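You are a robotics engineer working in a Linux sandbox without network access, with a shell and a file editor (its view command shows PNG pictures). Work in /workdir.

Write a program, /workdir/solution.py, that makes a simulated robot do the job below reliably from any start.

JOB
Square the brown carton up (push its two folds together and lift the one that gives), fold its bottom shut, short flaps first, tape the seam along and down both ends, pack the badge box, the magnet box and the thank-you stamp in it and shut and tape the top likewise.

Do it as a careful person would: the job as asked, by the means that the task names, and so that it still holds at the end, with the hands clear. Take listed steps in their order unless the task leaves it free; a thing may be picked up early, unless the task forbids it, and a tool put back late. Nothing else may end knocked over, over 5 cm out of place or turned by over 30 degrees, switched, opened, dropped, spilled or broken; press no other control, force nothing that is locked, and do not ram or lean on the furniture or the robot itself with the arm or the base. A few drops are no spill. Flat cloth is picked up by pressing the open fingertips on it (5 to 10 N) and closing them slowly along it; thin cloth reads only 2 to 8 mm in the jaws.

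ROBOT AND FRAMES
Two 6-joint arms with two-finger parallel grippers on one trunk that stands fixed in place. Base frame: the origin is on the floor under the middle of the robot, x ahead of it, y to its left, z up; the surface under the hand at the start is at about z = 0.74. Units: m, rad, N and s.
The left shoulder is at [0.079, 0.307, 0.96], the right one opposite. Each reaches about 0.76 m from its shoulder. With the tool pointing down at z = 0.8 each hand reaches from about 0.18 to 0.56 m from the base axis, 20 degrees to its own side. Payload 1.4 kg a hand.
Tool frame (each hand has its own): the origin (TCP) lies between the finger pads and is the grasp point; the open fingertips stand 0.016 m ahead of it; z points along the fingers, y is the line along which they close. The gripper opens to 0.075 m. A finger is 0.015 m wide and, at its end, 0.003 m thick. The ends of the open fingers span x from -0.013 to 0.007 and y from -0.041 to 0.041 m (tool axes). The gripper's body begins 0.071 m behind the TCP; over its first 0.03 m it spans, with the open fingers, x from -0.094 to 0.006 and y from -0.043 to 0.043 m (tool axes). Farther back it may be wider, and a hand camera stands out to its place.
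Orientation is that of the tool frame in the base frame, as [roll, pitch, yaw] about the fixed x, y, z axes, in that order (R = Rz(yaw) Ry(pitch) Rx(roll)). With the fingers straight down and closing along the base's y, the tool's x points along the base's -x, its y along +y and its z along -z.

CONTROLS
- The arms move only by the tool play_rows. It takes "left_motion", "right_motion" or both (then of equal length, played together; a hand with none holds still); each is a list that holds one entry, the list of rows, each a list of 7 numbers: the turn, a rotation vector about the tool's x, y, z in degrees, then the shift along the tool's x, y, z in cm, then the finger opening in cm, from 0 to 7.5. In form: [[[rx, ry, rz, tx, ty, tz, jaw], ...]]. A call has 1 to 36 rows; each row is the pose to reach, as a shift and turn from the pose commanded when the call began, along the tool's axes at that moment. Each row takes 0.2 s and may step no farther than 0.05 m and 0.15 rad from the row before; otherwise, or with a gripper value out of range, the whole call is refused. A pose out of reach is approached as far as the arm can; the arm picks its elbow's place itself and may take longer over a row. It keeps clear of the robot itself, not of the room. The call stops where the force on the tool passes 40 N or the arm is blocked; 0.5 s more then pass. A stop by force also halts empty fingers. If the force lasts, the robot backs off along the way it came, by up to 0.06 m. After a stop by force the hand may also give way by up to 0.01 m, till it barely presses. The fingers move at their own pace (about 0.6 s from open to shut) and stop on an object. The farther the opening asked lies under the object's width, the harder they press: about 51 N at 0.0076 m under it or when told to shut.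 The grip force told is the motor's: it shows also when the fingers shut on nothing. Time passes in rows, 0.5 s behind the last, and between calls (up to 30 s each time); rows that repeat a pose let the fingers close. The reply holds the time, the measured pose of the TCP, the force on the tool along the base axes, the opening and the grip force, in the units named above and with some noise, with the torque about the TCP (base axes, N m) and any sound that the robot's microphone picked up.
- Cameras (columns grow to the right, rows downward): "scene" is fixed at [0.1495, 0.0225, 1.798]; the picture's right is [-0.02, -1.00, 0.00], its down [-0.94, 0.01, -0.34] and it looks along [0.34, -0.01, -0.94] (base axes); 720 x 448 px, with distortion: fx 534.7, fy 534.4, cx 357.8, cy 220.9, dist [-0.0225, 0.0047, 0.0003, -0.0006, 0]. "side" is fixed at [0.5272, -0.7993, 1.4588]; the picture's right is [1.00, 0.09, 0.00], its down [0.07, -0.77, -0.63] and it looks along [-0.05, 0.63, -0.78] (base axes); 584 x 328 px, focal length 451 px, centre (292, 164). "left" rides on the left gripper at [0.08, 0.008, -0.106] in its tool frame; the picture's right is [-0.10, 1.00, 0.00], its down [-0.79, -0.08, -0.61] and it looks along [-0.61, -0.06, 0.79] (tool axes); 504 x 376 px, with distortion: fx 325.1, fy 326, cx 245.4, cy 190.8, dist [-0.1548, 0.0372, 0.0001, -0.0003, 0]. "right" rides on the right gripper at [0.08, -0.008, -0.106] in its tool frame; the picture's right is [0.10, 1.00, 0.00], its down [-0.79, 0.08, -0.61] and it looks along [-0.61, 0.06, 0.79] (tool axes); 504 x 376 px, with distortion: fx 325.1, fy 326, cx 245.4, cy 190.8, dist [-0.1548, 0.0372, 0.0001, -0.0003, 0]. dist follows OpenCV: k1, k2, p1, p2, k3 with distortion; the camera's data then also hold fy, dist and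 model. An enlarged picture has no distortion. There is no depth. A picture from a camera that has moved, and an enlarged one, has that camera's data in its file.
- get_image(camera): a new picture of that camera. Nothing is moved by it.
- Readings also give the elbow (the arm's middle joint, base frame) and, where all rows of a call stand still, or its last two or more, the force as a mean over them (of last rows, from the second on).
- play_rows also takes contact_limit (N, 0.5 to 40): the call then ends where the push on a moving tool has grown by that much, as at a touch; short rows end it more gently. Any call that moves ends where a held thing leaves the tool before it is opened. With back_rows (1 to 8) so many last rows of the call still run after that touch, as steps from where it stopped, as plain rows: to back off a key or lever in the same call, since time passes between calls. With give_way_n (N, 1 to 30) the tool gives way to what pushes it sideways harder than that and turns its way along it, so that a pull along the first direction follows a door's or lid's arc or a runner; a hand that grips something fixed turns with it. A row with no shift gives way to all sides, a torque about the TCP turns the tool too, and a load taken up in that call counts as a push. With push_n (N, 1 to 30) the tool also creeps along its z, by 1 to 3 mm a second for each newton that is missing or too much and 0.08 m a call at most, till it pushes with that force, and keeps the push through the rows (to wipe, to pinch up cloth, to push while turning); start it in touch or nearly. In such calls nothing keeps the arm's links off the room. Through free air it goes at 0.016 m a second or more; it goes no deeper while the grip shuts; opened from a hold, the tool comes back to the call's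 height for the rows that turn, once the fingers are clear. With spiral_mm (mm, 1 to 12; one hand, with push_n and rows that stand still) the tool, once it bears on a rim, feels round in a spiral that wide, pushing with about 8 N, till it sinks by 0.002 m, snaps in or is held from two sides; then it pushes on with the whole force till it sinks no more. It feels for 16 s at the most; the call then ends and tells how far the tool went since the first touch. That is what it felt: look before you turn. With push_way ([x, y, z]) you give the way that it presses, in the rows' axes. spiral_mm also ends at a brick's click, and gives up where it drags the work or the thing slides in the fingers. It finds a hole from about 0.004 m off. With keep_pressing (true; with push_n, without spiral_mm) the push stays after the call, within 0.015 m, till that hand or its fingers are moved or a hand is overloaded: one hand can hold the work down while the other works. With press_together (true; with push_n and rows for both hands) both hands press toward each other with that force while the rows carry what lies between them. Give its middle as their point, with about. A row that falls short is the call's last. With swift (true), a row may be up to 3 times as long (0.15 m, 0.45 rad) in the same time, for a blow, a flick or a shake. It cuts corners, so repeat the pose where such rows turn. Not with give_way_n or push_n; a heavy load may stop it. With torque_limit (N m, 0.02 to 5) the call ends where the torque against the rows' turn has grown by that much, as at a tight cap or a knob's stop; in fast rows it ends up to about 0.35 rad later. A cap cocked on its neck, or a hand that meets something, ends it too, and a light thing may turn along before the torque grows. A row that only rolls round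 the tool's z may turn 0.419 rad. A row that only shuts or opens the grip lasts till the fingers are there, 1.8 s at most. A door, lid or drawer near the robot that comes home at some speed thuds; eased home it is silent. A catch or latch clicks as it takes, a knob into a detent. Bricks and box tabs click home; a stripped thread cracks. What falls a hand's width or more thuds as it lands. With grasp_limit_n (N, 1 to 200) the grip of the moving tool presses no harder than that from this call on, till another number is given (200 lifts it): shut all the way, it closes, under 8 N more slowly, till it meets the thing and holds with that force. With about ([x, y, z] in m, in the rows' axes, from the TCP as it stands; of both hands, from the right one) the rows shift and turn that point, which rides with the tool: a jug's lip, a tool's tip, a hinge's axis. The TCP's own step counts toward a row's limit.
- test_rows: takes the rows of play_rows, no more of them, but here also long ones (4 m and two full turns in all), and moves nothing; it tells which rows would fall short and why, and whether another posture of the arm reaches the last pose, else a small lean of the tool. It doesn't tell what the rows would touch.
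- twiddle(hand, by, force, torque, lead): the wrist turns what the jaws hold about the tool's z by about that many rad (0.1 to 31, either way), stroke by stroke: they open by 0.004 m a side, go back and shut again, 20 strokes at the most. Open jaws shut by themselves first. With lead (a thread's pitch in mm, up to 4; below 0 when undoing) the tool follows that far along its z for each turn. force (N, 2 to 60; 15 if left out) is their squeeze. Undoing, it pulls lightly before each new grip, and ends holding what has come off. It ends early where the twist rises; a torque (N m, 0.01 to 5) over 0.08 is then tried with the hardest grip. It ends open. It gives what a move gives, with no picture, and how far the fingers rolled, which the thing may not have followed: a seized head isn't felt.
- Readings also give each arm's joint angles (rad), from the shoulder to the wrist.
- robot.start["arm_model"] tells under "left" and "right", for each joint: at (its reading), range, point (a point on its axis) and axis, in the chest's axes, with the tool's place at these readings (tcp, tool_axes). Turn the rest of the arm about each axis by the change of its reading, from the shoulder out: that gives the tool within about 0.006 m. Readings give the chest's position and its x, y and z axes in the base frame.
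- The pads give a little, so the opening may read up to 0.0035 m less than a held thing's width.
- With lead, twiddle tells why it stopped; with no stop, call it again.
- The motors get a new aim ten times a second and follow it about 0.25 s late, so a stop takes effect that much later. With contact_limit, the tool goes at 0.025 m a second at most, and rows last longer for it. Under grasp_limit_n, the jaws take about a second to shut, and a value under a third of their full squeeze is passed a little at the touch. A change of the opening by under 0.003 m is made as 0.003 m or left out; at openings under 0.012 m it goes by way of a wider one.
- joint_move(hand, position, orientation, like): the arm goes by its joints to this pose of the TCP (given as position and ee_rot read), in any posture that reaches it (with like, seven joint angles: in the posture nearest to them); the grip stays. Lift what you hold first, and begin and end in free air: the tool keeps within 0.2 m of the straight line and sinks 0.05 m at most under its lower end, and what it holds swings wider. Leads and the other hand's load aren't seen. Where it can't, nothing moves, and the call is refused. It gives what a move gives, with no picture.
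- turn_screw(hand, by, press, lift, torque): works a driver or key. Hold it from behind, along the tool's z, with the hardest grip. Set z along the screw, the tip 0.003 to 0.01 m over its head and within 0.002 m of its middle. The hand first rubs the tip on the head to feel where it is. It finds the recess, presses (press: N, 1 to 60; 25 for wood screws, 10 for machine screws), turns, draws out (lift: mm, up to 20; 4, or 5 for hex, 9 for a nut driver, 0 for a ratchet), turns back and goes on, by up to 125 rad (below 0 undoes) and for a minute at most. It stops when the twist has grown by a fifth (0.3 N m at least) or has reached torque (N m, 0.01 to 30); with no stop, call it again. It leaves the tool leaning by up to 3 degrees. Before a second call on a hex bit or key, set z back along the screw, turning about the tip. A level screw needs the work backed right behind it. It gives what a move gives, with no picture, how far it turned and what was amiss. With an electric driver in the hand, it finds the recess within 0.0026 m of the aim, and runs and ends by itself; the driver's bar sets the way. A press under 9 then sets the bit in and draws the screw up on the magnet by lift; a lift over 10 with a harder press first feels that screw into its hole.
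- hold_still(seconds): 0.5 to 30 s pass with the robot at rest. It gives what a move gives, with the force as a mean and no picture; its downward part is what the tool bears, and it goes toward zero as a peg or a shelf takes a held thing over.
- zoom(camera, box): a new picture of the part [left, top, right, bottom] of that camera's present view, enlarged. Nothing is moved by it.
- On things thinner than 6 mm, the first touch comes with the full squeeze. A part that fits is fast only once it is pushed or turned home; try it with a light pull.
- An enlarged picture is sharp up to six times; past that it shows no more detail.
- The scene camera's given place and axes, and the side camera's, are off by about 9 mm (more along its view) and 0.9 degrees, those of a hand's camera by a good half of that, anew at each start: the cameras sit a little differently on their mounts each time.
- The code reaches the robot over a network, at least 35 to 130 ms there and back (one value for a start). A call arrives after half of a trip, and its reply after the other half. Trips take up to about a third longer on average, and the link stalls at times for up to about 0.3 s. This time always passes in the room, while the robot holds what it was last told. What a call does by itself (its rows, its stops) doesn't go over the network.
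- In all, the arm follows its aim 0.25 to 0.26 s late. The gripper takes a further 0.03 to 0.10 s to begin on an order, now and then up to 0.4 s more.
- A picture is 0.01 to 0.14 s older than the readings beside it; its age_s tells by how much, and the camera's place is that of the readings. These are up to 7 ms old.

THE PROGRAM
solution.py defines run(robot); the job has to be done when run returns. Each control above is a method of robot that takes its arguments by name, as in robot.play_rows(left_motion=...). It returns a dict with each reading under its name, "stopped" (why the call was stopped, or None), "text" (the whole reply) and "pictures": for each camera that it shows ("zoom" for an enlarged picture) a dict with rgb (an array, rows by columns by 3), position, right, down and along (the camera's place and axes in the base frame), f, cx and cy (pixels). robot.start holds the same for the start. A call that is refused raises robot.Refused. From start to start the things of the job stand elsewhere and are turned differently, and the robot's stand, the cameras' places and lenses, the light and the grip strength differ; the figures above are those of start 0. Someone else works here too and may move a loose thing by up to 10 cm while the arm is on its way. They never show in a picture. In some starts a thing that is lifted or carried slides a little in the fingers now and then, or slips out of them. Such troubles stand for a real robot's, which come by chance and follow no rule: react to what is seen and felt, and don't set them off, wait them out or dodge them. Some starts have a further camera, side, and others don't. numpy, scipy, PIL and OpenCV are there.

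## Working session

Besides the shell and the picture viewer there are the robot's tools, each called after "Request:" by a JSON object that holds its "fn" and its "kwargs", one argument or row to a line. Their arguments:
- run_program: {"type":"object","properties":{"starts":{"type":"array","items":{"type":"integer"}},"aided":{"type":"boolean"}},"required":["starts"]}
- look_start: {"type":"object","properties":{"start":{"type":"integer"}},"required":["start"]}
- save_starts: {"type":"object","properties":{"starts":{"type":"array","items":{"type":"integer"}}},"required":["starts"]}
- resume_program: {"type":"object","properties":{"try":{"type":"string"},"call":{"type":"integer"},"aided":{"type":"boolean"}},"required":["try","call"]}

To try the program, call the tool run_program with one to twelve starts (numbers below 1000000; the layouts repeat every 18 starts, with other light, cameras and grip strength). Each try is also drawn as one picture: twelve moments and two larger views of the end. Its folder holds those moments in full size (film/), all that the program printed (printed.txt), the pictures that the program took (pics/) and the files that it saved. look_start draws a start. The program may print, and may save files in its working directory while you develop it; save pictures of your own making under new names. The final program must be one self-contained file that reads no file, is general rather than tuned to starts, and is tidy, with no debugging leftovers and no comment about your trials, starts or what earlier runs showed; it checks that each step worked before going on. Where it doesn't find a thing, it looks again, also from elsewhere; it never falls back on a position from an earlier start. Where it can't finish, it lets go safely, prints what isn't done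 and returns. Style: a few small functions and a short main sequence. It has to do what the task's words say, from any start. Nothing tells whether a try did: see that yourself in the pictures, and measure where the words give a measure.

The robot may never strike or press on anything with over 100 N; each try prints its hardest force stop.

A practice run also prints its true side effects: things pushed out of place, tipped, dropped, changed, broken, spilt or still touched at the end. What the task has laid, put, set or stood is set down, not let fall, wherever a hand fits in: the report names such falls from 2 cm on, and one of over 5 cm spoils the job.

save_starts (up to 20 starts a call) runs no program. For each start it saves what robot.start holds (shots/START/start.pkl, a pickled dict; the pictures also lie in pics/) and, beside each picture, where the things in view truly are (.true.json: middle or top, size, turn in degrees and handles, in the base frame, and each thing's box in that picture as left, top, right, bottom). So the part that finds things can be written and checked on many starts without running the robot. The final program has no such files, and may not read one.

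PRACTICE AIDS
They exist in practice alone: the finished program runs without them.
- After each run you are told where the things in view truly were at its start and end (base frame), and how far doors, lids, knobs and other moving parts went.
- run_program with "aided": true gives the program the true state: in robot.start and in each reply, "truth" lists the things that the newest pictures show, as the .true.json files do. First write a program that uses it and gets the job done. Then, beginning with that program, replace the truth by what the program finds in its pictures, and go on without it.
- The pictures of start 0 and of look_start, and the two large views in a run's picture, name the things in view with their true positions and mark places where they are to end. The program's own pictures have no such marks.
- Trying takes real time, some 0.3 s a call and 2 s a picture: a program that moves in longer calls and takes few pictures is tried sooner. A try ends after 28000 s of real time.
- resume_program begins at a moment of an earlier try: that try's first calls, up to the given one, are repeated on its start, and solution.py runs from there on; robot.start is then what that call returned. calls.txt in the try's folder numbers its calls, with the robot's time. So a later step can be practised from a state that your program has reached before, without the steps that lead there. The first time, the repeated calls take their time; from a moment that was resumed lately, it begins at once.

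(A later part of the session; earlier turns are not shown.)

```bash
cd /workdir && cat src/1_base.py src/9_main.py && cat fin.py
```

```text
"""Squares up a flat carton, folds and tapes its bottom, turns it over, packs it, and folds and tapes its top."""
from collections import namedtuple
from contextlib import suppress
from functools import partial

import cv2
import numpy as np
from scipy.spatial.transform import Rotation

X, Y, Z = np.eye(3)
ZERO = np.zeros(3)
DEG = np.pi / 180
TABLE = 0.74


class Trouble(Exception):
    """A step did not go as planned."""


class OutOfReach(Trouble):
    """An arm has stopped short of where it was sent."""


def check(condition, trouble):
    if not condition:
        raise Trouble(trouble)


# ---- geometry

def turn(vector):
    return cv2.Rodrigues(np.asarray(vector, float))[0]


def turn_of(R):
    return cv2.Rodrigues(R)[0].ravel()


def norm(vector):
    return float(np.linalg.norm(vector))


def unit(vector):
    return np.asarray(vector, float) / norm(vector)


def cross(a, b):
    return np.array([a[1] * b[2] - a[2] * b[1], a[2] * b[0] - a[0] * b[2], a[0] * b[1] - a[1] * b[0]])


def heading(yaw):
    return np.array([np.cos(yaw), np.sin(yaw), 0])


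def wrap(angle, period=2 * np.pi):
    return (angle + period / 2) % period - period / 2


def frame(z, y):
    """The tool orientation that points along z and closes as nearly as it can along y."""
    z = unit(z)
    y = unit(y - z * (y @ z))
    return np.column_stack([cross(y, z), y, z])


def lean(towards, degrees):
    """Straight down, tipped towards a level direction."""
    return unit(towards) * np.sin(degrees * DEG) - Z * np.cos(degrees * DEG)


def between(a, b, share):
    return a[0] + (b[0] - a[0]) * share, a[1] @ turn(turn_of(a[1].T @ b[1]) * share)


# ---- the arms

Aim = namedtuple('Aim', 'p R jaw wrench', defaults=(None, np.zeros(6)))
OPEN = 0.075
TIP = np.array([0, 0, 0.016])
HAND_OUTLINE = np.array([[0.1, 0, -0.106], [-0.094, 0.043, -0.071], [-0.094, -0.043, -0.071], [0.006, 0.043, -0.071],
                         [0.006, -0.043, -0.071], [-0.044, 0.04, -0.166], [-0.044, -0.04, -0.166]])
JOINT_LOW = np.array([-2.583, -1.536, 0.035, -1.536, 0.035, -2.059])
JOINT_HIGH = np.array([3.019, 2.059, 3.054, 1.536, 3.107, 2.059])
JOINT_STIFFNESS = np.array([80, 80, 80, 10, 10, 10])
JOINT_FRICTION = np.radians([0.3, 1.3, 1.0, 1.2, 0.95, 0.85])
JOINT_FLEX = np.radians([0.03, 0.05, 0.1, 0.35, 0.6, 1.3])
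# How far an arm may differ from its readings: joint zeros, joint flex, shoulder place and turn, camera place and turn.
ARM_DOUBT = np.r_[np.radians([0.7, 1, 1, 3, 1.2, 2]), 0.5 * JOINT_FLEX, [0.008] * 3, [0.007] * 3, [0.004] * 3,
                  [0.006] * 3]
WRIST = np.array([0.044, 0, 0.1663])
FLANGE = turn(-90 * DEG * X)
UPPER_ARM, FOREARM, ELBOW_BEND = 0.264, np.hypot(0.06, 0.245), np.arctan2(0.06, 0.245)


def touch(point, R, force=ZERO, jaw=None, tip=TIP):
    """The aim that brings the tool's point tip to point and pushes with force there."""
    lever = R @ tip
    return Aim(point - lever, R, jaw, np.r_[force, cross(lever, force)])


def platform_room(p, R):
    """How far a hand is clear of the robot's platform, and the way that leads out of it."""
    points = p + HAND_OUTLINE @ R.T
    rooms = np.column_stack([points[:, 0] - 0.173, np.abs(points[:, 1]) - 0.43, points[:, 2] - 0.869])
    tightest = rooms[rooms.max(1).argmin()]
    return tightest.max(), np.eye(3)[tightest.argmax()] * [1, np.sign(p[1]), 1]


class Arm:
    """One arm: its kinematics, how it truly deviates from them, and what it was last told."""

    def __init__(self, name, side):
        self.name, self.side = name, side
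        self.mirror = np.diag([1.0, -side, 1.0])
        self.shoulder = np.array([0.06, 0.3 * side, 0.96])
        self.home = Aim(np.array([0.28, 0.38 * side, 1.06]), frame(lean(X, 25), Y))
        self.error = np.zeros(len(ARM_DOUBT))
        self.weight, self.weight_at, self.taken_from = 0.0, ZERO, None
        self.lead = np.zeros(6)
        self.read = self.sent = self.aim = self.gap = None

    def chain(self, q):
        """The ideal tool pose at these joint angles, with the joints' places and axes."""
        R = turn(q[0] * Z)
        places, axes = [ZERO, 0.02 * R[:, 0]], [Z] + [R[:, 1]] * 3
        for angle, link in zip(q[1:4], ([0, 0, UPPER_ARM], [-0.06, 0, 0.245], [0, 0, 0.074])):
            R = R @ turn(angle * Y)
            places.append(places[-1] + R @ link)
        axes.append(R[:, 0])
        R = R @ turn(q[4] * X)
        axes.append(R[:, 1])
        R = self.mirror @ R @ turn(q[5] * Y) @ FLANGE @ self.mirror
        places = np.array(places + places[-1:]) @ self.mirror + self.shoulder
        return places[-1] + R @ WRIST, R, places, -self.side * np.array(axes) @ self.mirror

    def solve(self, p, R):
        """The ideal joint angles for a tool pose, and how far the arm is from full stretch, where it shakes."""
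        w = self.mirror @ (p - R @ WRIST - self.shoulder)
        q1 = np.arctan2(w[1], w[0])
        M = turn(-q1 * Z) @ self.mirror @ R @ self.mirror
        q5, pitch = np.arccos(np.clip(M[1, 2], -1, 1)), (np.arctan2(M[0, 2], M[2, 2]) + 1) % (2 * np.pi) - 1
        M = (turn(pitch * Y) @ turn(q5 * X)).T @ M @ FLANGE.T
        out, up = np.hypot(w[0], w[1]) - 0.02 - 0.074 * np.sin(pitch), w[2] - 0.074 * np.cos(pitch)
        bend = np.arccos(np.clip((out ** 2 + up ** 2 - UPPER_ARM ** 2 - FOREARM ** 2) / (2 * UPPER_ARM * FOREARM), -1, 1))
        q2 = np.arctan2(out, up) - np.arctan2(FOREARM * np.sin(bend), UPPER_ARM + FOREARM * np.cos(bend))
        q3 = bend + ELBOW_BEND
        q = np.array([q1, q2, q3, pitch - q2 - q3, q5, np.arctan2(M[0, 2], M[0, 0])])
        return q, UPPER_ARM + FOREARM - np.hypot(out, up)

    def torques(self, q, wrench):
        """Joint torques from the arm's own weight, and those that carry its load and push with wrench."""
        p, R, places, axes = self.chain(q)
        centres = np.array([ZERO, (places[1] + places[2]) / 2, (places[2] + places[3]) / 2, (places[3] + places[4]) / 2,
                            places[4] + 0.02 * R[:, 2], p + R @ [-0.03, 0, -0.09]])
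        weights = 9.81 * np.array([[0], [1.2], [1.0], [0.45], [0.4], [0.7]])
        levers = np.cumsum((weights * centres)[::-1], 0)[::-1] - np.cumsum(weights[::-1], 0)[::-1] * places
        force = wrench[:3] + self.weight * Z
        moment = wrench[3:] + cross(R @ self.weight_at, self.weight * Z)
        return (axes * np.cross(levers, -Z)).sum(1), (axes * (np.cross(p - places, force) + moment)).sum(1)

    def slack(self, q, wrench, error):
        """How far the links stand from the motors' angles."""
        own, work = self.torques(q, wrench)
        return error[:6] + (JOINT_FLEX + error[6:12]) * (own - work)

    def actual(self, q, wrench, error):
        """The true tool pose at these motor angles."""
        p, R = self.chain(q + self.slack(q, wrench, error))[:2]
        tilt = turn(error[15:18])
        return self.shoulder + error[12:15] + tilt @ (p - self.shoulder), tilt @ R

    def motors(self, aim):
        """The motor angles that truly reach an aim, and the room left to the arm's limits."""
        tilt = turn(-self.error[15:18])
        q, reach = self.solve(self.shoulder + tilt @ (aim.p - self.shoulder - self.error[12:15]), tilt @ aim.R)
        q = q - self.slack(q, aim.wrench, self.error)
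        return q, min((q - JOINT_LOW).min(), (JOINT_HIGH - q).min(), 20 * (reach - 0.009))

    def ease(self, aims, above=0.0):
        """How comfortably these aims can be reached, clear of the table and the robot's platform."""
        rooms = []
        for aim in aims:
            q, room = self.motors(aim)
            lowest = (aim.p + HAND_OUTLINE @ aim.R.T)[:, 2].min()
            rooms += [room, 8 * platform_room(*self.command(q, aim.wrench))[0], 8 * (lowest - TABLE - above)]
        return min(rooms)

    def easiest(self, plans, enough=0.15, least=-np.inf, above=0.0):
        """The first of these lists of aims that is easy enough, or else the easiest; None if all are too hard."""
        best = None
        for plan in plans:
            ease = self.ease(plan, above)
            if ease > least:
                best, least = plan, ease
            if ease >= enough:
                break
        return best

    def pose(self):
        return self.actual(self.read, self.aim.wrench, self.error)

    def point(self, tip=TIP):
        p, R = self.pose()
        return p + R @ tip

    def command(self, q, wrench):
        """The pose to ask for, so that the soft, sticky joints come to q and push with wrench."""
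        q = q + self.lead + self.torques(q, wrench)[1] / JOINT_STIFFNESS
        return self.chain(np.clip(q, JOINT_LOW + 0.005, JOINT_HIGH - 0.005))[:2]

    def row(self, q, wrench, jaw):
        p, R = self.command(q, wrench)
        room, way_out = platform_room(p, R)
        return p - min(room, 0) * way_out, R, jaw

    def rows_to(self, aim, step, swing):
        joints = np.abs(self.motors(aim)[0] - self.motors(self.aim)[0]).max()
        angle = norm(turn_of(self.aim.R.T @ aim.R))
        return int(np.ceil(max(norm(aim.p - self.aim.p) / step, angle / swing, joints / 0.2)))

    def track(self, aim, count, by_joints):
        """The rows that lead to an aim, each a little ahead of the joints' friction."""
        start, aim = self.aim, aim._replace(jaw=self.aim.jaw if aim.jaw is None else aim.jaw)
        first = previous = self.motors(start)[0]
        last, rows = self.motors(aim)[0], []
        for share in np.arange(1, count + 1) / count:
            wrench = start.wrench + (aim.wrench - start.wrench) * share
            q, room = self.motors(Aim(*between(start, aim, share), None, wrench))
            if by_joints or room < -0.05 or np.abs(q - previous).max() > 0.6:
                q = first + (last - first) * share
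            self.lead = np.clip(self.lead + 6 * (q - previous), np.minimum(self.lead, -JOINT_FRICTION),
                                np.maximum(self.lead, JOINT_FRICTION))
            rows.append(self.row(q, wrench, aim.jaw))
            previous = q
        self.aim = aim
        return rows

    def nudge(self):
        """Rows that take out what the joints' friction has left of the way to the aim."""
        q = self.motors(self.aim)[0]
        miss = q - self.read
        pull = self.lead + miss
        lead = np.where((pull * miss > 0) & (np.abs(pull) > 0.7 * JOINT_FRICTION), pull,
                        0.9 * JOINT_FRICTION * np.sign(miss))
        self.lead = np.where(np.abs(miss) > 0.12 * JOINT_FRICTION, lead, self.lead)
        return [self.row(q, self.aim.wrench, self.aim.jaw)] * 2

    def forget_aim(self):
        """Takes the place where the arm stands as its aim."""
        self.sent, self.lead = self.chain(self.read)[:2], np.zeros(6)
        self.aim = Aim(*self.actual(self.read, np.zeros(6), self.error), self.aim.jaw if self.aim else self.gap)


class Rig:
    """The robot's two arms and its cameras, and what is known of the things on the table."""

    def __init__(self, robot):
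        self.robot = robot
        self.left, self.right = self.arms = Arm('left', 1), Arm('right', -1)
        self.scene_error = np.zeros(6)
        self.table_colour, self.heard, self.places = {}, [], {}
        self.upright, self.short_flaps, self.packed = False, 0, []
        self.scene = View(robot.start['pictures']['scene'])
        self.take_in(robot.start)
        for arm in self.arms:
            arm.forget_aim()

    def take_in(self, reply):
        for arm in self.arms:
            R = Rotation.from_euler('xyz', reply[arm.name + '_ee_rot']).as_matrix()
            joints = np.array(reply[arm.name + '_joint angles'])[[0, 1, 3, 4, 5, 6]]
            solved = arm.solve(np.array(reply[arm.name + '_position']), R)[0]
            arm.read = solved if np.abs(solved - joints).max() < 0.006 else joints
            arm.gap = reply[arm.name + '_finger_gap']
        self.heard.append(str(reply.get('heard', '')))

    def send(self, plan, **options):
        """Plays rows of (position, orientation, jaw) for each arm in plan."""
        rows, last = {arm: [] for arm in plan}, {arm: arm.sent for arm in plan}
        for goals in zip(*plan.values()):
            count = 1 + int(max(max(norm(goal[0] - last[arm][0]) / 0.048, norm(turn_of(last[arm][1].T @ goal[1])) / 0.145)
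                                for arm, goal in zip(plan, goals)))
            for arm, goal in zip(plan, goals):
                rows[arm] += [(*between(last[arm], goal, (i + 1) / count), goal[2]) for i in range(count)]
                last[arm] = goal
        total = len(next(iter(rows.values())))
        for part in np.array_split(np.arange(total), -(-total // 36)):
            motions = {}
            for arm in plan:
                p0, R0 = arm.sent
                motions[arm.name + '_motion'] = [[
                    np.r_[turn_of(R0.T @ R) / DEG, 100 * R0.T @ (p - p0), np.clip(100 * jaw, 0, 7.5)].tolist()
                    for p, R, jaw in rows[arm][part[0]:part[-1] + 1]]]
                arm.sent = rows[arm][part[-1]][:2]
            reply = self.robot.play_rows(**motions, **options)
            self.take_in(reply)
            short = next((key for key in reply if 'out of reach' in key), None)
            if reply['stopped'] or short:
                for arm in self.arms if reply['stopped'] else plan:
                    arm.forget_aim()
                    with suppress(self.robot.Refused):
                        self.swing(arm, arm.aim)
                raise Trouble(reply['stopped']) if reply['stopped'] else OutOfReach(short)

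    def move(self, legs, step=0.03, swing=0.1, rows=1, hold=1, by_joints=False):
        """Moves through legs, each a dict that gives some arms their next aim."""
        plan = {arm: [] for leg in legs for arm in leg}
        for leg in legs:
            count = max(rows, *(arm.rows_to(aim, step, swing) for arm, aim in leg.items()))
            for arm in plan:
                plan[arm] += arm.track(leg.get(arm, arm.aim), count, by_joints)
        self.send({arm: rows + rows[-1:] * hold for arm, rows in plan.items()})

    def go(self, arm, *aims, **pace):
        self.move([{arm: aim} for aim in aims], **pace)

    def travel(self, *legs, hold=0):
        self.move(legs, step=0.045, swing=0.14, hold=hold, by_joints=True)

    def swing(self, arm, aim):
        """Lets the robot find its own way through free air; this also renews what the arm was last told."""
        q, arm.lead = arm.motors(aim)[0], np.zeros(6)
        p, R = arm.command(q, aim.wrench)
        reply = self.robot.joint_move(hand=arm.name, position=p.tolist(), like=np.insert(q, 2, 0).tolist(),
                                      orientation=Rotation.from_matrix(R).as_euler('xyz').tolist())
        arm.sent, arm.aim = (p, R), aim._replace(jaw=arm.aim.jaw)
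        self.take_in(reply)

    def withdraw(self):
        """Stops pushing, and lifts the hands clear of whatever they were at."""
        poses = {arm: arm.pose() for arm in self.arms if norm(arm.aim.p - arm.home.p) > 0.01}
        height = max([0.02] + [0.98 - p[2] for p, _ in poses.values()])
        for back, up in ((0, 0), (0.02, 0.02), (0.02, height)) if poses else ():
            with suppress(Trouble):
                self.move([{arm: Aim(p - back * R[:, 2] + up * Z, R) for arm, (p, R) in poses.items()}], rows=3)

    def shift(self, shifts, **pace):
        """Moves arms by so much from their aims, pushing no more."""
        self.move([{arm: Aim(arm.aim.p + by, arm.aim.R) for arm, by in shifts.items()}], **{'hold': 0, **pace})

    def grip(self, arms, jaw, rows=3, **options):
        for arm in arms:
            arm.aim = arm.aim._replace(jaw=jaw)
        for _ in range(2):
            with suppress(OutOfReach):
                return self.send({arm: [(*arm.sent, jaw)] * rows for arm in arms}, **options)

    def settle(self, arms, tolerance=0.002):
        for _ in range(2):
            plan = {arm: arm.nudge() for arm in arms if norm(arm.pose()[0] - arm.aim.p) > tolerance}
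            if plan:
                self.send(plan)

    def span(self):
        return norm(self.left.point() - self.right.point())

    def rest(self):
        """Brings the hands up and aside, out of the scene camera's way."""
        leg = {arm: arm.home for arm in self.arms if norm(arm.aim.p - arm.home.p) > 0.01}
        if leg:
            self.travel(leg)

    def look(self, arm):
        """A picture from a hand's camera."""
        view = View(self.robot.get_image(camera=arm.name)['pictures'][arm.name], self.table_colour.get(arm.name))
        self.table_colour[arm.name] = view.table
        view.ride_on(arm)
        return view

    def overview(self, point=None, size=0.5):
        """A picture from the scene camera, enlarged around point if one is given."""
        if point is None:
            picture = self.robot.get_image(camera='scene')['pictures']['scene']
        else:
            middle, half = self.scene.project(point), self.scene.K[0, 0] * size / 2 / norm(point - self.scene.p)
            box = np.clip([middle - half, middle + half], 0, self.scene.warm.shape[::-1]).ravel()
            picture = self.robot.zoom(camera='scene', box=[int(edge) for edge in box])['pictures']['zoom']
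        view = View(picture, self.scene.table)
        view.p, view.R = view.placed(self.scene_error)
        return view


# ---- the job

def back_off(rig):
    """Frees both hands, puts back what they hold, and brings them up and aside."""
    failures = Trouble, rig.robot.Refused
    for arm in rig.arms:
        if arm.gap < 0.015 or not arm.taken_from:
            arm.weight = 0.0
            with suppress(*failures):
                let_go(rig, arm, arm.gap + 0.01)
    rig.withdraw()
    for arm in sorted(rig.arms, key=lambda arm: bool(arm.taken_from)):
        for _ in range(3):
            if arm.taken_from:
                with suppress(*failures):
                    put_back(rig, arm)
        with suppress(*failures):
            rig.swing(arm, arm.home)


def attempt(rig, step, tries=4):
    for _ in range(tries):
        try:
            step(rig)
            return True
        except (Trouble, rig.robot.Refused) as trouble:
            print(f'{step.__name__}: {trouble}')
            note('TROUBLE', step.__name__, trouble)  #dev
            back_off(rig)
    return False


JOB = (('measure the arms and cameras', calibrate),
       ('make room', clear_table),
       ('square the carton up', square),
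       ('stand it bottom up', stand),
       ("fold the bottom's short flaps", fold_short_flaps),
       ("fold the bottom's long flaps", fold_long_flaps),
       ('tape the bottom', tape),
       ('turn the carton over', turn_over),
       ('pack the three things', pack),
       ("fold the top's short flaps", fold_short_flaps),
       ("fold the top's long flaps", fold_long_flaps),
       ('tape the top', tape))


def run(robot):
    rig = Rig(robot)
    for done, (_, step) in enumerate(JOB):
        if not attempt(rig, step):
            print('Not done:', '; '.join(task for task, _ in JOB[done:]))
            return
    print('The carton is packed and taped shut.')
STEPS = 'calibrate clear_table square stand fold_short_flaps fold_long_flaps tape turn_over pack fold_short_flaps2 fold_long_flaps2 tape2'.split()  #dev
#!/usr/bin/env python3
import glob,re
src=''.join(open(f).read().strip('\n')+'\n\n\n' for f in sorted(glob.glob('src/*.py')))
src='\n'.join(l for l in src.split('\n') if not l.rstrip().endswith('#dev'))
src=re.sub(r'\n{4,}','\n\n\n',src).rstrip('\n')+'\n'
compile(src,'s','exec'); assert 'note(' not in src
open('solution.py','w').write(src); print(src.count('\n'),'lines')
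```

```bash
cd /workdir && cat src/2_see.py src/3_look.py
```

```text
# ---- seeing

CORNERS = np.array([[i, j, k] for i in (-1, 1) for j in (-1, 1) for k in (-1, 1)]) / 2
EDGES = np.array([(a, a | b) for a in range(8) for b in (1, 2, 4) if not a & b])
SCENE_DOUBT = np.r_[[0.01] * 3, [0.012] * 3]


def ramp(value, low, high):
    return np.clip((value - low) / (high - low), 0, 1).astype(np.float32)


class View:
    """A picture without distortion, its camera's pose, and its colours relative to the table's."""

    def __init__(self, picture, table=None):
        self.K = np.array([[picture['f'], 0, picture['cx']], [0, picture.get('fy', picture['f']), picture['cy']],
                           [0, 0, 1]])
        rgb = np.ascontiguousarray(picture['rgb'])
        if picture.get('dist') is not None:
            rgb = cv2.undistort(rgb, self.K, np.array(picture['dist'], float))
        u, _, v = np.linalg.svd(np.column_stack([picture['right'], picture['down'], picture['along']]))
        self.p, self.R = self.given = np.array(picture['position'], float), u @ v
        self.arm = None
        image = cv2.GaussianBlur(rgb.astype(np.float32), (0, 0), 0.8) + 4
        self.light = image.mean(2)
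        warm = np.log(image[..., 0] / image[..., 2])
        green = np.log(image[..., 1] / np.sqrt(image[..., 0] * image[..., 2]))
        if table is None:
            plain = (self.light > 50) & (np.abs(green) < 0.1) & (warm > -0.6)
            plain &= warm < np.percentile(warm[plain], 3) + 0.09
            table = np.median(warm[plain]), np.median(green[plain])
        self.table, self.warm, self.green = table, warm - table[0], green - table[1]

    def mask(self, colour):
        """How well each pixel fits a colour, from 0 to 1."""
        warm, green = self.warm, self.green
        if colour == 'table':
            return ramp(warm, 0.15, 0.09) * ramp(warm, -0.25, -0.15) * ramp(np.abs(green), 0.11, 0.08)
        if colour == 'brown':
            return ramp(warm, 0.42, 0.56) * ramp(np.abs(green), 0.25, 0.18)
        if colour == 'pink':
            return ramp(green, -0.1, -0.18)
        if colour == 'teal':
            return ramp(green, 0.09, 0.16) * ramp(warm, 0.15, 0)
        return np.maximum(self.mask('brown'), self.mask('teal'))

    def ride_on(self, arm):
        p, R = arm.chain(arm.read)[:2]
        self.arm, self.q, self.wrench = arm, arm.read, arm.aim.wrench
        self.mount = R.T @ (self.given[0] - p), R.T @ self.given[1]
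        self.p, self.R = self.placed(arm.error)

    def placed(self, error):
        """The camera's true pose if the scene camera, or the arm it rides on, has this error."""
        if self.arm is None:
            return self.given[0] + error[:3], turn(error[3:]) @ self.given[1]
        p, R = self.arm.actual(self.q, self.wrench, error)
        return p + R @ (self.mount[0] + error[18:21]), R @ turn(error[21:]) @ self.mount[1]

    def project(self, points, pose=None):
        p, R = pose or (self.p, self.R)
        ahead = (points - p) @ R
        return ahead[..., :2] / np.maximum(ahead[..., 2:], 0.01) * self.K[[0, 1], [0, 1]] + self.K[:2, 2]


def sample(image, pixels):
    pixels = pixels.astype(np.float32)
    return cv2.remap(image, pixels[..., 0], pixels[..., 1], cv2.INTER_LINEAR, borderValue=0)


def cuboid(centre, R, size):
    return centre + (CORNERS * size) @ R.T


def paint(shape, corners):
    """A mask of the boxes whose corners lie at these pixels."""
    mask = np.zeros(shape, np.uint8)
    for box in corners:
        cv2.fillConvexPoly(mask, cv2.convexHull(np.clip(box * 16, -2e6, 2e6).astype(np.int32)), 1, shift=4)
    return mask


def search(view, shape, colour, near, span, yaws, cell=0.003):
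    """Slides the outline of shape(x, y, yaw) over a top view; returns the best score (2 at most) and its x, y, yaw."""
    boxes = shape(near[0], near[1], 0)
    level = (boxes[..., 2].max() + TABLE) / 2
    half = int((np.linalg.norm(boxes[..., :2] - near[:2], axis=2).max() + boxes[..., 2].max() - TABLE) / cell) + 6
    steps = np.arange(-half - int(span / cell), half + int(span / cell) + 1) * cell
    grid = np.dstack([*np.meshgrid(near[0] + steps, near[1] + steps), np.full((len(steps),) * 2, level)])
    pixels = view.project(grid)
    table = sample(view.mask('table'), pixels)
    thing = cv2.morphologyEx(sample(view.mask(colour), pixels), cv2.MORPH_CLOSE, np.ones((13, 13))) * (1 - table)
    best = -np.inf, None
    for yaw in yaws:
        rays = shape(near[0], near[1], yaw) - view.p
        flat = view.p[:2] + rays[..., :2] * (level - view.p[2]) / rays[..., 2:]
        inside = paint((2 * half + 1,) * 2, (flat - near[:2]) / cell + half)
        ring = cv2.dilate(inside, np.ones((9, 9), np.uint8)) - inside
        template = (inside / inside.sum() - ring / ring.sum()).astype(np.float32)
        _, score, _, at = cv2.minMaxLoc(cv2.matchTemplate(thing - table, template, cv2.TM_CCORR))
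        if score > best[0]:
            best = score, np.r_[near[:2] + steps[np.array(at) + half], yaw]
    return best


def outline(view, boxes, pose, gap):
    """Points on the boxes' outline in the picture: which they are, their pixels and their outward normals."""
    corners = view.project(boxes, pose)
    height, width = view.warm.shape
    covered = paint((2 * height, 2 * width), 2 * corners + 0.5)
    counts = np.ceil(np.linalg.norm(boxes[:, EDGES[:, 0]] - boxes[:, EDGES[:, 1]], axis=2) / gap - 0.6).astype(int).ravel()
    edge = np.repeat(np.arange(counts.size), counts)
    share = (np.arange(edge.size) - np.repeat(np.cumsum(counts) - counts, counts) + 0.5) / counts[edge]
    box, (start, end) = edge // 12, EDGES[edge % 12].T
    pixels = view.project(on_edges(boxes, box, start, end, share), pose)
    normals = (corners[box, end] - corners[box, start])[:, ::-1] * [1, -1]
    normals /= np.linalg.norm(normals, axis=1)[:, None] + 1e-9
    normals *= np.sign(((pixels - corners[box].mean(1)) * normals).sum(1))[:, None]
    keep = np.einsum('nkc,nc->nk', corners[box] - pixels[:, None], normals).max(1) < 0.05
    keep &= (pixels > 3).all(1) & (pixels < [width - 4, height - 4]).all(1)
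    for distance in (1, 4):
        beyond = np.round(2 * (pixels + distance * normals) + 0.5).astype(int)
        keep &= covered[np.clip(beyond[:, 1], 0, 2 * height - 1), np.clip(beyond[:, 0], 0, 2 * width - 1)] == 0
    return [part[keep] for part in (box, start, end, share)], pixels[keep], normals[keep]


def on_edges(boxes, box, start, end, share):
    return boxes[box, start] + share[:, None] * (boxes[box, end] - boxes[box, start])


def find_edges(thing, table, pixels, normals, reach):
    """Where the thing gives way to bare table, along each normal; and whether it does."""
    steps = np.arange(-int(reach) - 5, int(reach) + 6.0)
    inner, outer = (sample(mask, pixels[:, None] + steps[:, None] * normals[:, None]) for mask in (thing, table))
    inner, outer = (np.lib.stride_tricks.sliding_window_view(line, 11, 1) for line in (inner, outer))
    score = np.minimum(inner[..., :4].mean(2), outer[..., 7:].mean(2))
    best, each = np.argmax(score - 0.15 * np.abs(steps[5:-5]) / reach, 1), np.arange(len(pixels))
    offsets = steps[5:-5][best] + (inner - outer)[each, best].sum(1) / 2
    return pixels + offsets[:, None] * normals, score[each, best] > 0.5


Fit = namedtuple('Fit', 'x doubt seen matched')


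def fit(views, shape, colour, guess, doubt, reaches=(0.02, 0.012, 0.006, 0.004, 0.003), poses=None, gap=0.007):
    """Fits the boxes shape(*x) to the outline in the views; with poses(x), all of x but three moves the cameras."""
    guess, doubt, count = np.array(guess, float), np.array(doubt, float), 3 if poses else len(guess)
    poses = poses or (lambda x: [(view.p, view.R) for view in views])
    masks, x = [(view.mask(colour), view.mask('table')) for view in views], guess
    for reach in reaches:
        boxes, edges, total = shape(*x[:count]), [], 0
        for view, mask, pose in zip(views, masks, poses(x)):
            scale = norm(boxes.mean((0, 1)) - pose[0]) / view.K[0, 0]
            which, pixels, normals = outline(view, boxes, pose, gap)
            found, good = find_edges(*mask, pixels, normals, max(3, reach / scale)) if len(pixels) else (pixels, [])
            edges.append(([part[good] for part in which], found[good], scale * normals[good]))
            total += len(pixels)

        def misses(x):
            boxes = shape(*x[:count])
            return np.concatenate([((view.project(on_edges(boxes, *which), pose) - found) * normals).sum(1)
                                   for view, pose, (which, found, normals) in zip(views, poses(x), edges)])

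        miss, change = misses(x), np.zeros(len(x))
        slopes = np.column_stack([(misses(x + 1e-3 * step) - miss) / 1e-3 for step in np.diag(doubt)])
        for spread in np.geomspace(reach, reach / 4, 5):
            weights = 1 / (1 + ((miss + slopes @ change) / spread) ** 2) ** 2 / max(reach / 3, 0.002) ** 2
            certainty = slopes.T @ (weights[:, None] * slopes) + np.eye(len(x))
            change = np.linalg.solve(certainty, -slopes.T @ (weights * miss) - (x - guess) / doubt)
        x = x + change * doubt
    good = int((np.abs(miss + slopes @ change) < 0.002).sum())
    return Fit(x, doubt * np.sqrt(np.diag(np.linalg.inv(certainty))), good / max(total, 1), good / max(len(miss), 1))


# ---- the shapes of the things

LENGTH, WIDTH, FLAP, CARD = 0.22, 0.15, 0.075, 0.0035
LONG_WALL, SHORT_WALL = 0.101, 0.094
STRAIGHT, SHUT = np.zeros(4), np.radians([95, 95, 90, 90])
FLAT = 2 * DEG
Item = namedtuple('Item', 'name colour size')
MAGNET = Item('magnet box', 'teal', (0.085, 0.045, 0.035))
BADGE = Item('badge box', 'pink', (0.075, 0.05, 0.03))
STAMP = Item('thank-you stamp', 'brown', (0.06, 0.04, 0.025))
ITEMS = MAGNET, BADGE, STAMP


def carton(centre, R, corner=90 * DEG, lower=STRAIGHT, upper=STRAIGHT):
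    """Walls and flaps as boxes. R's columns run along, across and up it; flaps go by walls +x, -x, +y, -y."""
    across, boxes = heading(corner), []
    walls = ((LENGTH / 2 * X, across, cross(across, Z), WIDTH, SHORT_WALL),
             (-LENGTH / 2 * X, across, cross(Z, across), WIDTH, SHORT_WALL),
             (WIDTH / 2 * across, X, Y, LENGTH, LONG_WALL), (-WIDTH / 2 * across, X, -Y, LENGTH, LONG_WALL))
    for (middle, along, out, width, height), *folds in zip(walls, lower, upper):
        middle = middle + CARD / 2 * out
        boxes.append(cuboid(middle, np.column_stack([along, out, Z]), (width, CARD, height)))
        for end, fold in zip((-Z, Z), folds):
            flap = end * np.cos(fold) - out * np.sin(fold)
            boxes.append(cuboid(middle + end * height / 2 + 0.038 * flap,
                                np.column_stack([along, cross(flap, along), flap]), (width - 0.007, CARD, FLAP)))
    return centre + np.array(boxes) @ R.T


def lying_carton(x, y, yaw, corner=FLAT):
    """The carton on its long wall; yaw points from its bottom to its top."""
    up = heading(yaw)
    centre = np.array([x, y, TABLE + CARD + WIDTH / 2 * np.sin(corner)])
    return carton(centre, np.column_stack([cross(up, Z), Z, up]), corner)


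def item_shape(item):
    return lambda x, y, yaw: cuboid([x, y, TABLE + item.size[2] / 2], turn(yaw * Z), item.size)[None]


# ---- finding things, and finding out how the arms and cameras are off

CAMERA = np.array([0.08, 0, -0.106])
GAZE = frame([-0.42, 0, 0.91], Y)
MIDDLE = np.array([0.4, -0.1, TABLE])


def gaze(target, eye, roll):
    """The aim that has the hand's camera at eye and target in its picture, above the fingers."""
    towards = unit(target - eye)
    R = turn(roll * DEG * towards) @ frame(towards, cross(Z, towards + 0.3 * X)) @ GAZE.T
    return Aim(eye - R @ CAMERA, R)


def survey_aims(arm, target, count=9):
    """Safe poses that show target, as different from each other as the joints allow."""
    random, aims, joints = np.random.default_rng(0), [], []
    for _ in range(1500):
        eye = np.array([random.uniform(0.15, 0.45), arm.side * random.uniform(-0.15, 0.35), random.uniform(0.95, 1.15)])
        aim = gaze(target, eye, random.uniform(-150, 150))
        hand = aim.p + np.vstack([HAND_OUTLINE, TIP]) @ aim.R.T
        if hand[:, 0].max() < 0.5 and hand[:, 2].min() > 0.87 and (arm.side * hand[:, 1]).min() > -0.17 \
                and aim.p[0] > 0.22 and norm((aim.p - arm.shoulder)[:2]) > 0.2 and arm.ease([aim]) > 0.1:
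            aims.append(aim)
            joints.append(arm.motors(aim)[0] * [1, 1, 1, 1, 2, 1])
    joints = np.array(joints)
    distances = np.array([norm(aim.p - target) for aim in aims])
    chosen = [int(np.argmin(distances))]
    while len(chosen) < count:
        apart = np.linalg.norm(joints[:, None] - joints[chosen], axis=2).min(1)
        chosen.append(int(np.argmax(apart / distances)))
    return [aims[i] for i in sorted(chosen, key=lambda i: joints[i][5])]


def spot(view, shape, colour, near, span, yaws, least=1.0):
    """The x, y and yaw of a thing within span of near, or None if the view does not show it."""
    score, place = search(view, shape, colour, near, span, yaws)
    if score < least:
        return None
    found = fit([view], shape, colour, place, [0.01, 0.01, 0.15], (0.012, 0.008, 0.005, 0.003), gap=0.005)
    return found.x if found.seen > 0.3 else None


def views_around(rig, arm):
    """The scene camera's view, and then more from a hand's camera and from above while that arm is out of the way."""
    rig.rest()
    yield rig.overview()
    for y in (0.2, 0.6, -0.1):
        target, eye = np.array([0.42, arm.side * y, TABLE]), np.array([0.27, arm.side * (0.12 + 0.6 * y), 1.15])
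        aim, = arm.easiest([gaze(target, eye, arm.side * roll)] for roll in (90, -90))
        rig.travel({arm: aim._replace(jaw=OPEN)}, hold=1)
        yield rig.overview()
        yield rig.look(arm)


def find(rig, arm, name, spotter):
    """Looks for a thing, from one place after the other."""
    for view in views_around(rig, arm):
        place = spotter(view)
        if place is not None:
            return place
    raise Trouble(f'the {name} is nowhere to be seen')


def slot_darkness(view, x, y, yaw):
    """How dark the slots between the upper flaps are, if the flat carton lies this way round."""
    along, across = np.meshgrid(np.r_[-0.115:-0.06:0.005, 0.06:0.115:0.005], np.arange(-0.012, 0.012, 0.001))
    up = heading(yaw)
    points = [x, y, TABLE + 0.01] + along[..., None] * up + (0.035 + across[..., None]) * cross(Z, up)
    light = sample(view.light, view.project(points)) + 1
    return np.median(1 - light.min(0) / np.median(light, 0))


def spot_flat(view):
    place = spot(view, lying_carton, 'brown', MIDDLE, 0.35, np.arange(-90, 90, 5) * DEG)
    if place is None:
        return None
    yaw = max((place[2], wrap(place[2] + np.pi)), key=lambda yaw: slot_darkness(view, *place[:2], yaw))
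    return np.r_[place[:2], yaw]


def find_flat(rig):
    """The flat carton's x, y and yaw, and an enlarged view of it."""
    place = find(rig, rig.right, 'carton', spot_flat)
    rig.rest()
    view = rig.overview(on_table(place), 0.55)
    return fit([view], lying_carton, 'brown', place, [0.02, 0.02, 0.1]).x, view


def on_table(place, height=0.0):
    return np.array([place[0], place[1], TABLE + height])


def survey(rig, arm, target):
    views = []
    for aim in survey_aims(arm, target):
        try:
            rig.swing(arm, aim)
        except rig.robot.Refused:
            continue
        rig.go(arm, aim, hold=0)
        views.append(rig.look(arm))
    rig.swing(arm, arm.home)
    return views


def calibrate(rig):
    """Looks at the flat carton from many sides and works out how the arms and cameras differ from their readings."""
    for arm in rig.arms:
        rig.swing(arm, arm.home)
    place, view = find_flat(rig)
    views = [view] + survey(rig, rig.left, on_table(place)) + survey(rig, rig.right, on_table(place))
    later = fit([rig.overview(on_table(place), 0.55)], lying_carton, 'brown', place, [0.02, 0.02, 0.1])
    check(later.seen > 0.4 and norm((later.x - place) * [1, 1, 0.2]) < 0.002, 'the carton moved while it was measured')

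    def errors(x):
        return dict(zip((None, rig.left, rig.right), np.split(x[3:], [6, 6 + len(ARM_DOUBT)])))

    found = fit(views, lying_carton, 'brown', np.r_[place, np.zeros(6 + 2 * len(ARM_DOUBT))],
                np.r_[0.03, 0.03, 0.1, SCENE_DOUBT, ARM_DOUBT, ARM_DOUBT],
                (0.05, 0.04, 0.03, 0.02, 0.012, 0.006, 0.004, 0.003),
                lambda x: [view.placed(errors(x)[view.arm]) for view in views])
    note('cal', found, views=views, poses=[view.placed(errors(found.x)[view.arm]) for view in views])  #dev
    check(found.matched > 0.6 and found.seen > 0.3, 'the cameras do not agree on where the carton is')
    rig.scene_error, rig.left.error, rig.right.error = errors(found.x).values()
    rig.places['carton'] = found.x[:3]
    for arm in rig.arms:
        rig.swing(arm, arm.home)
```

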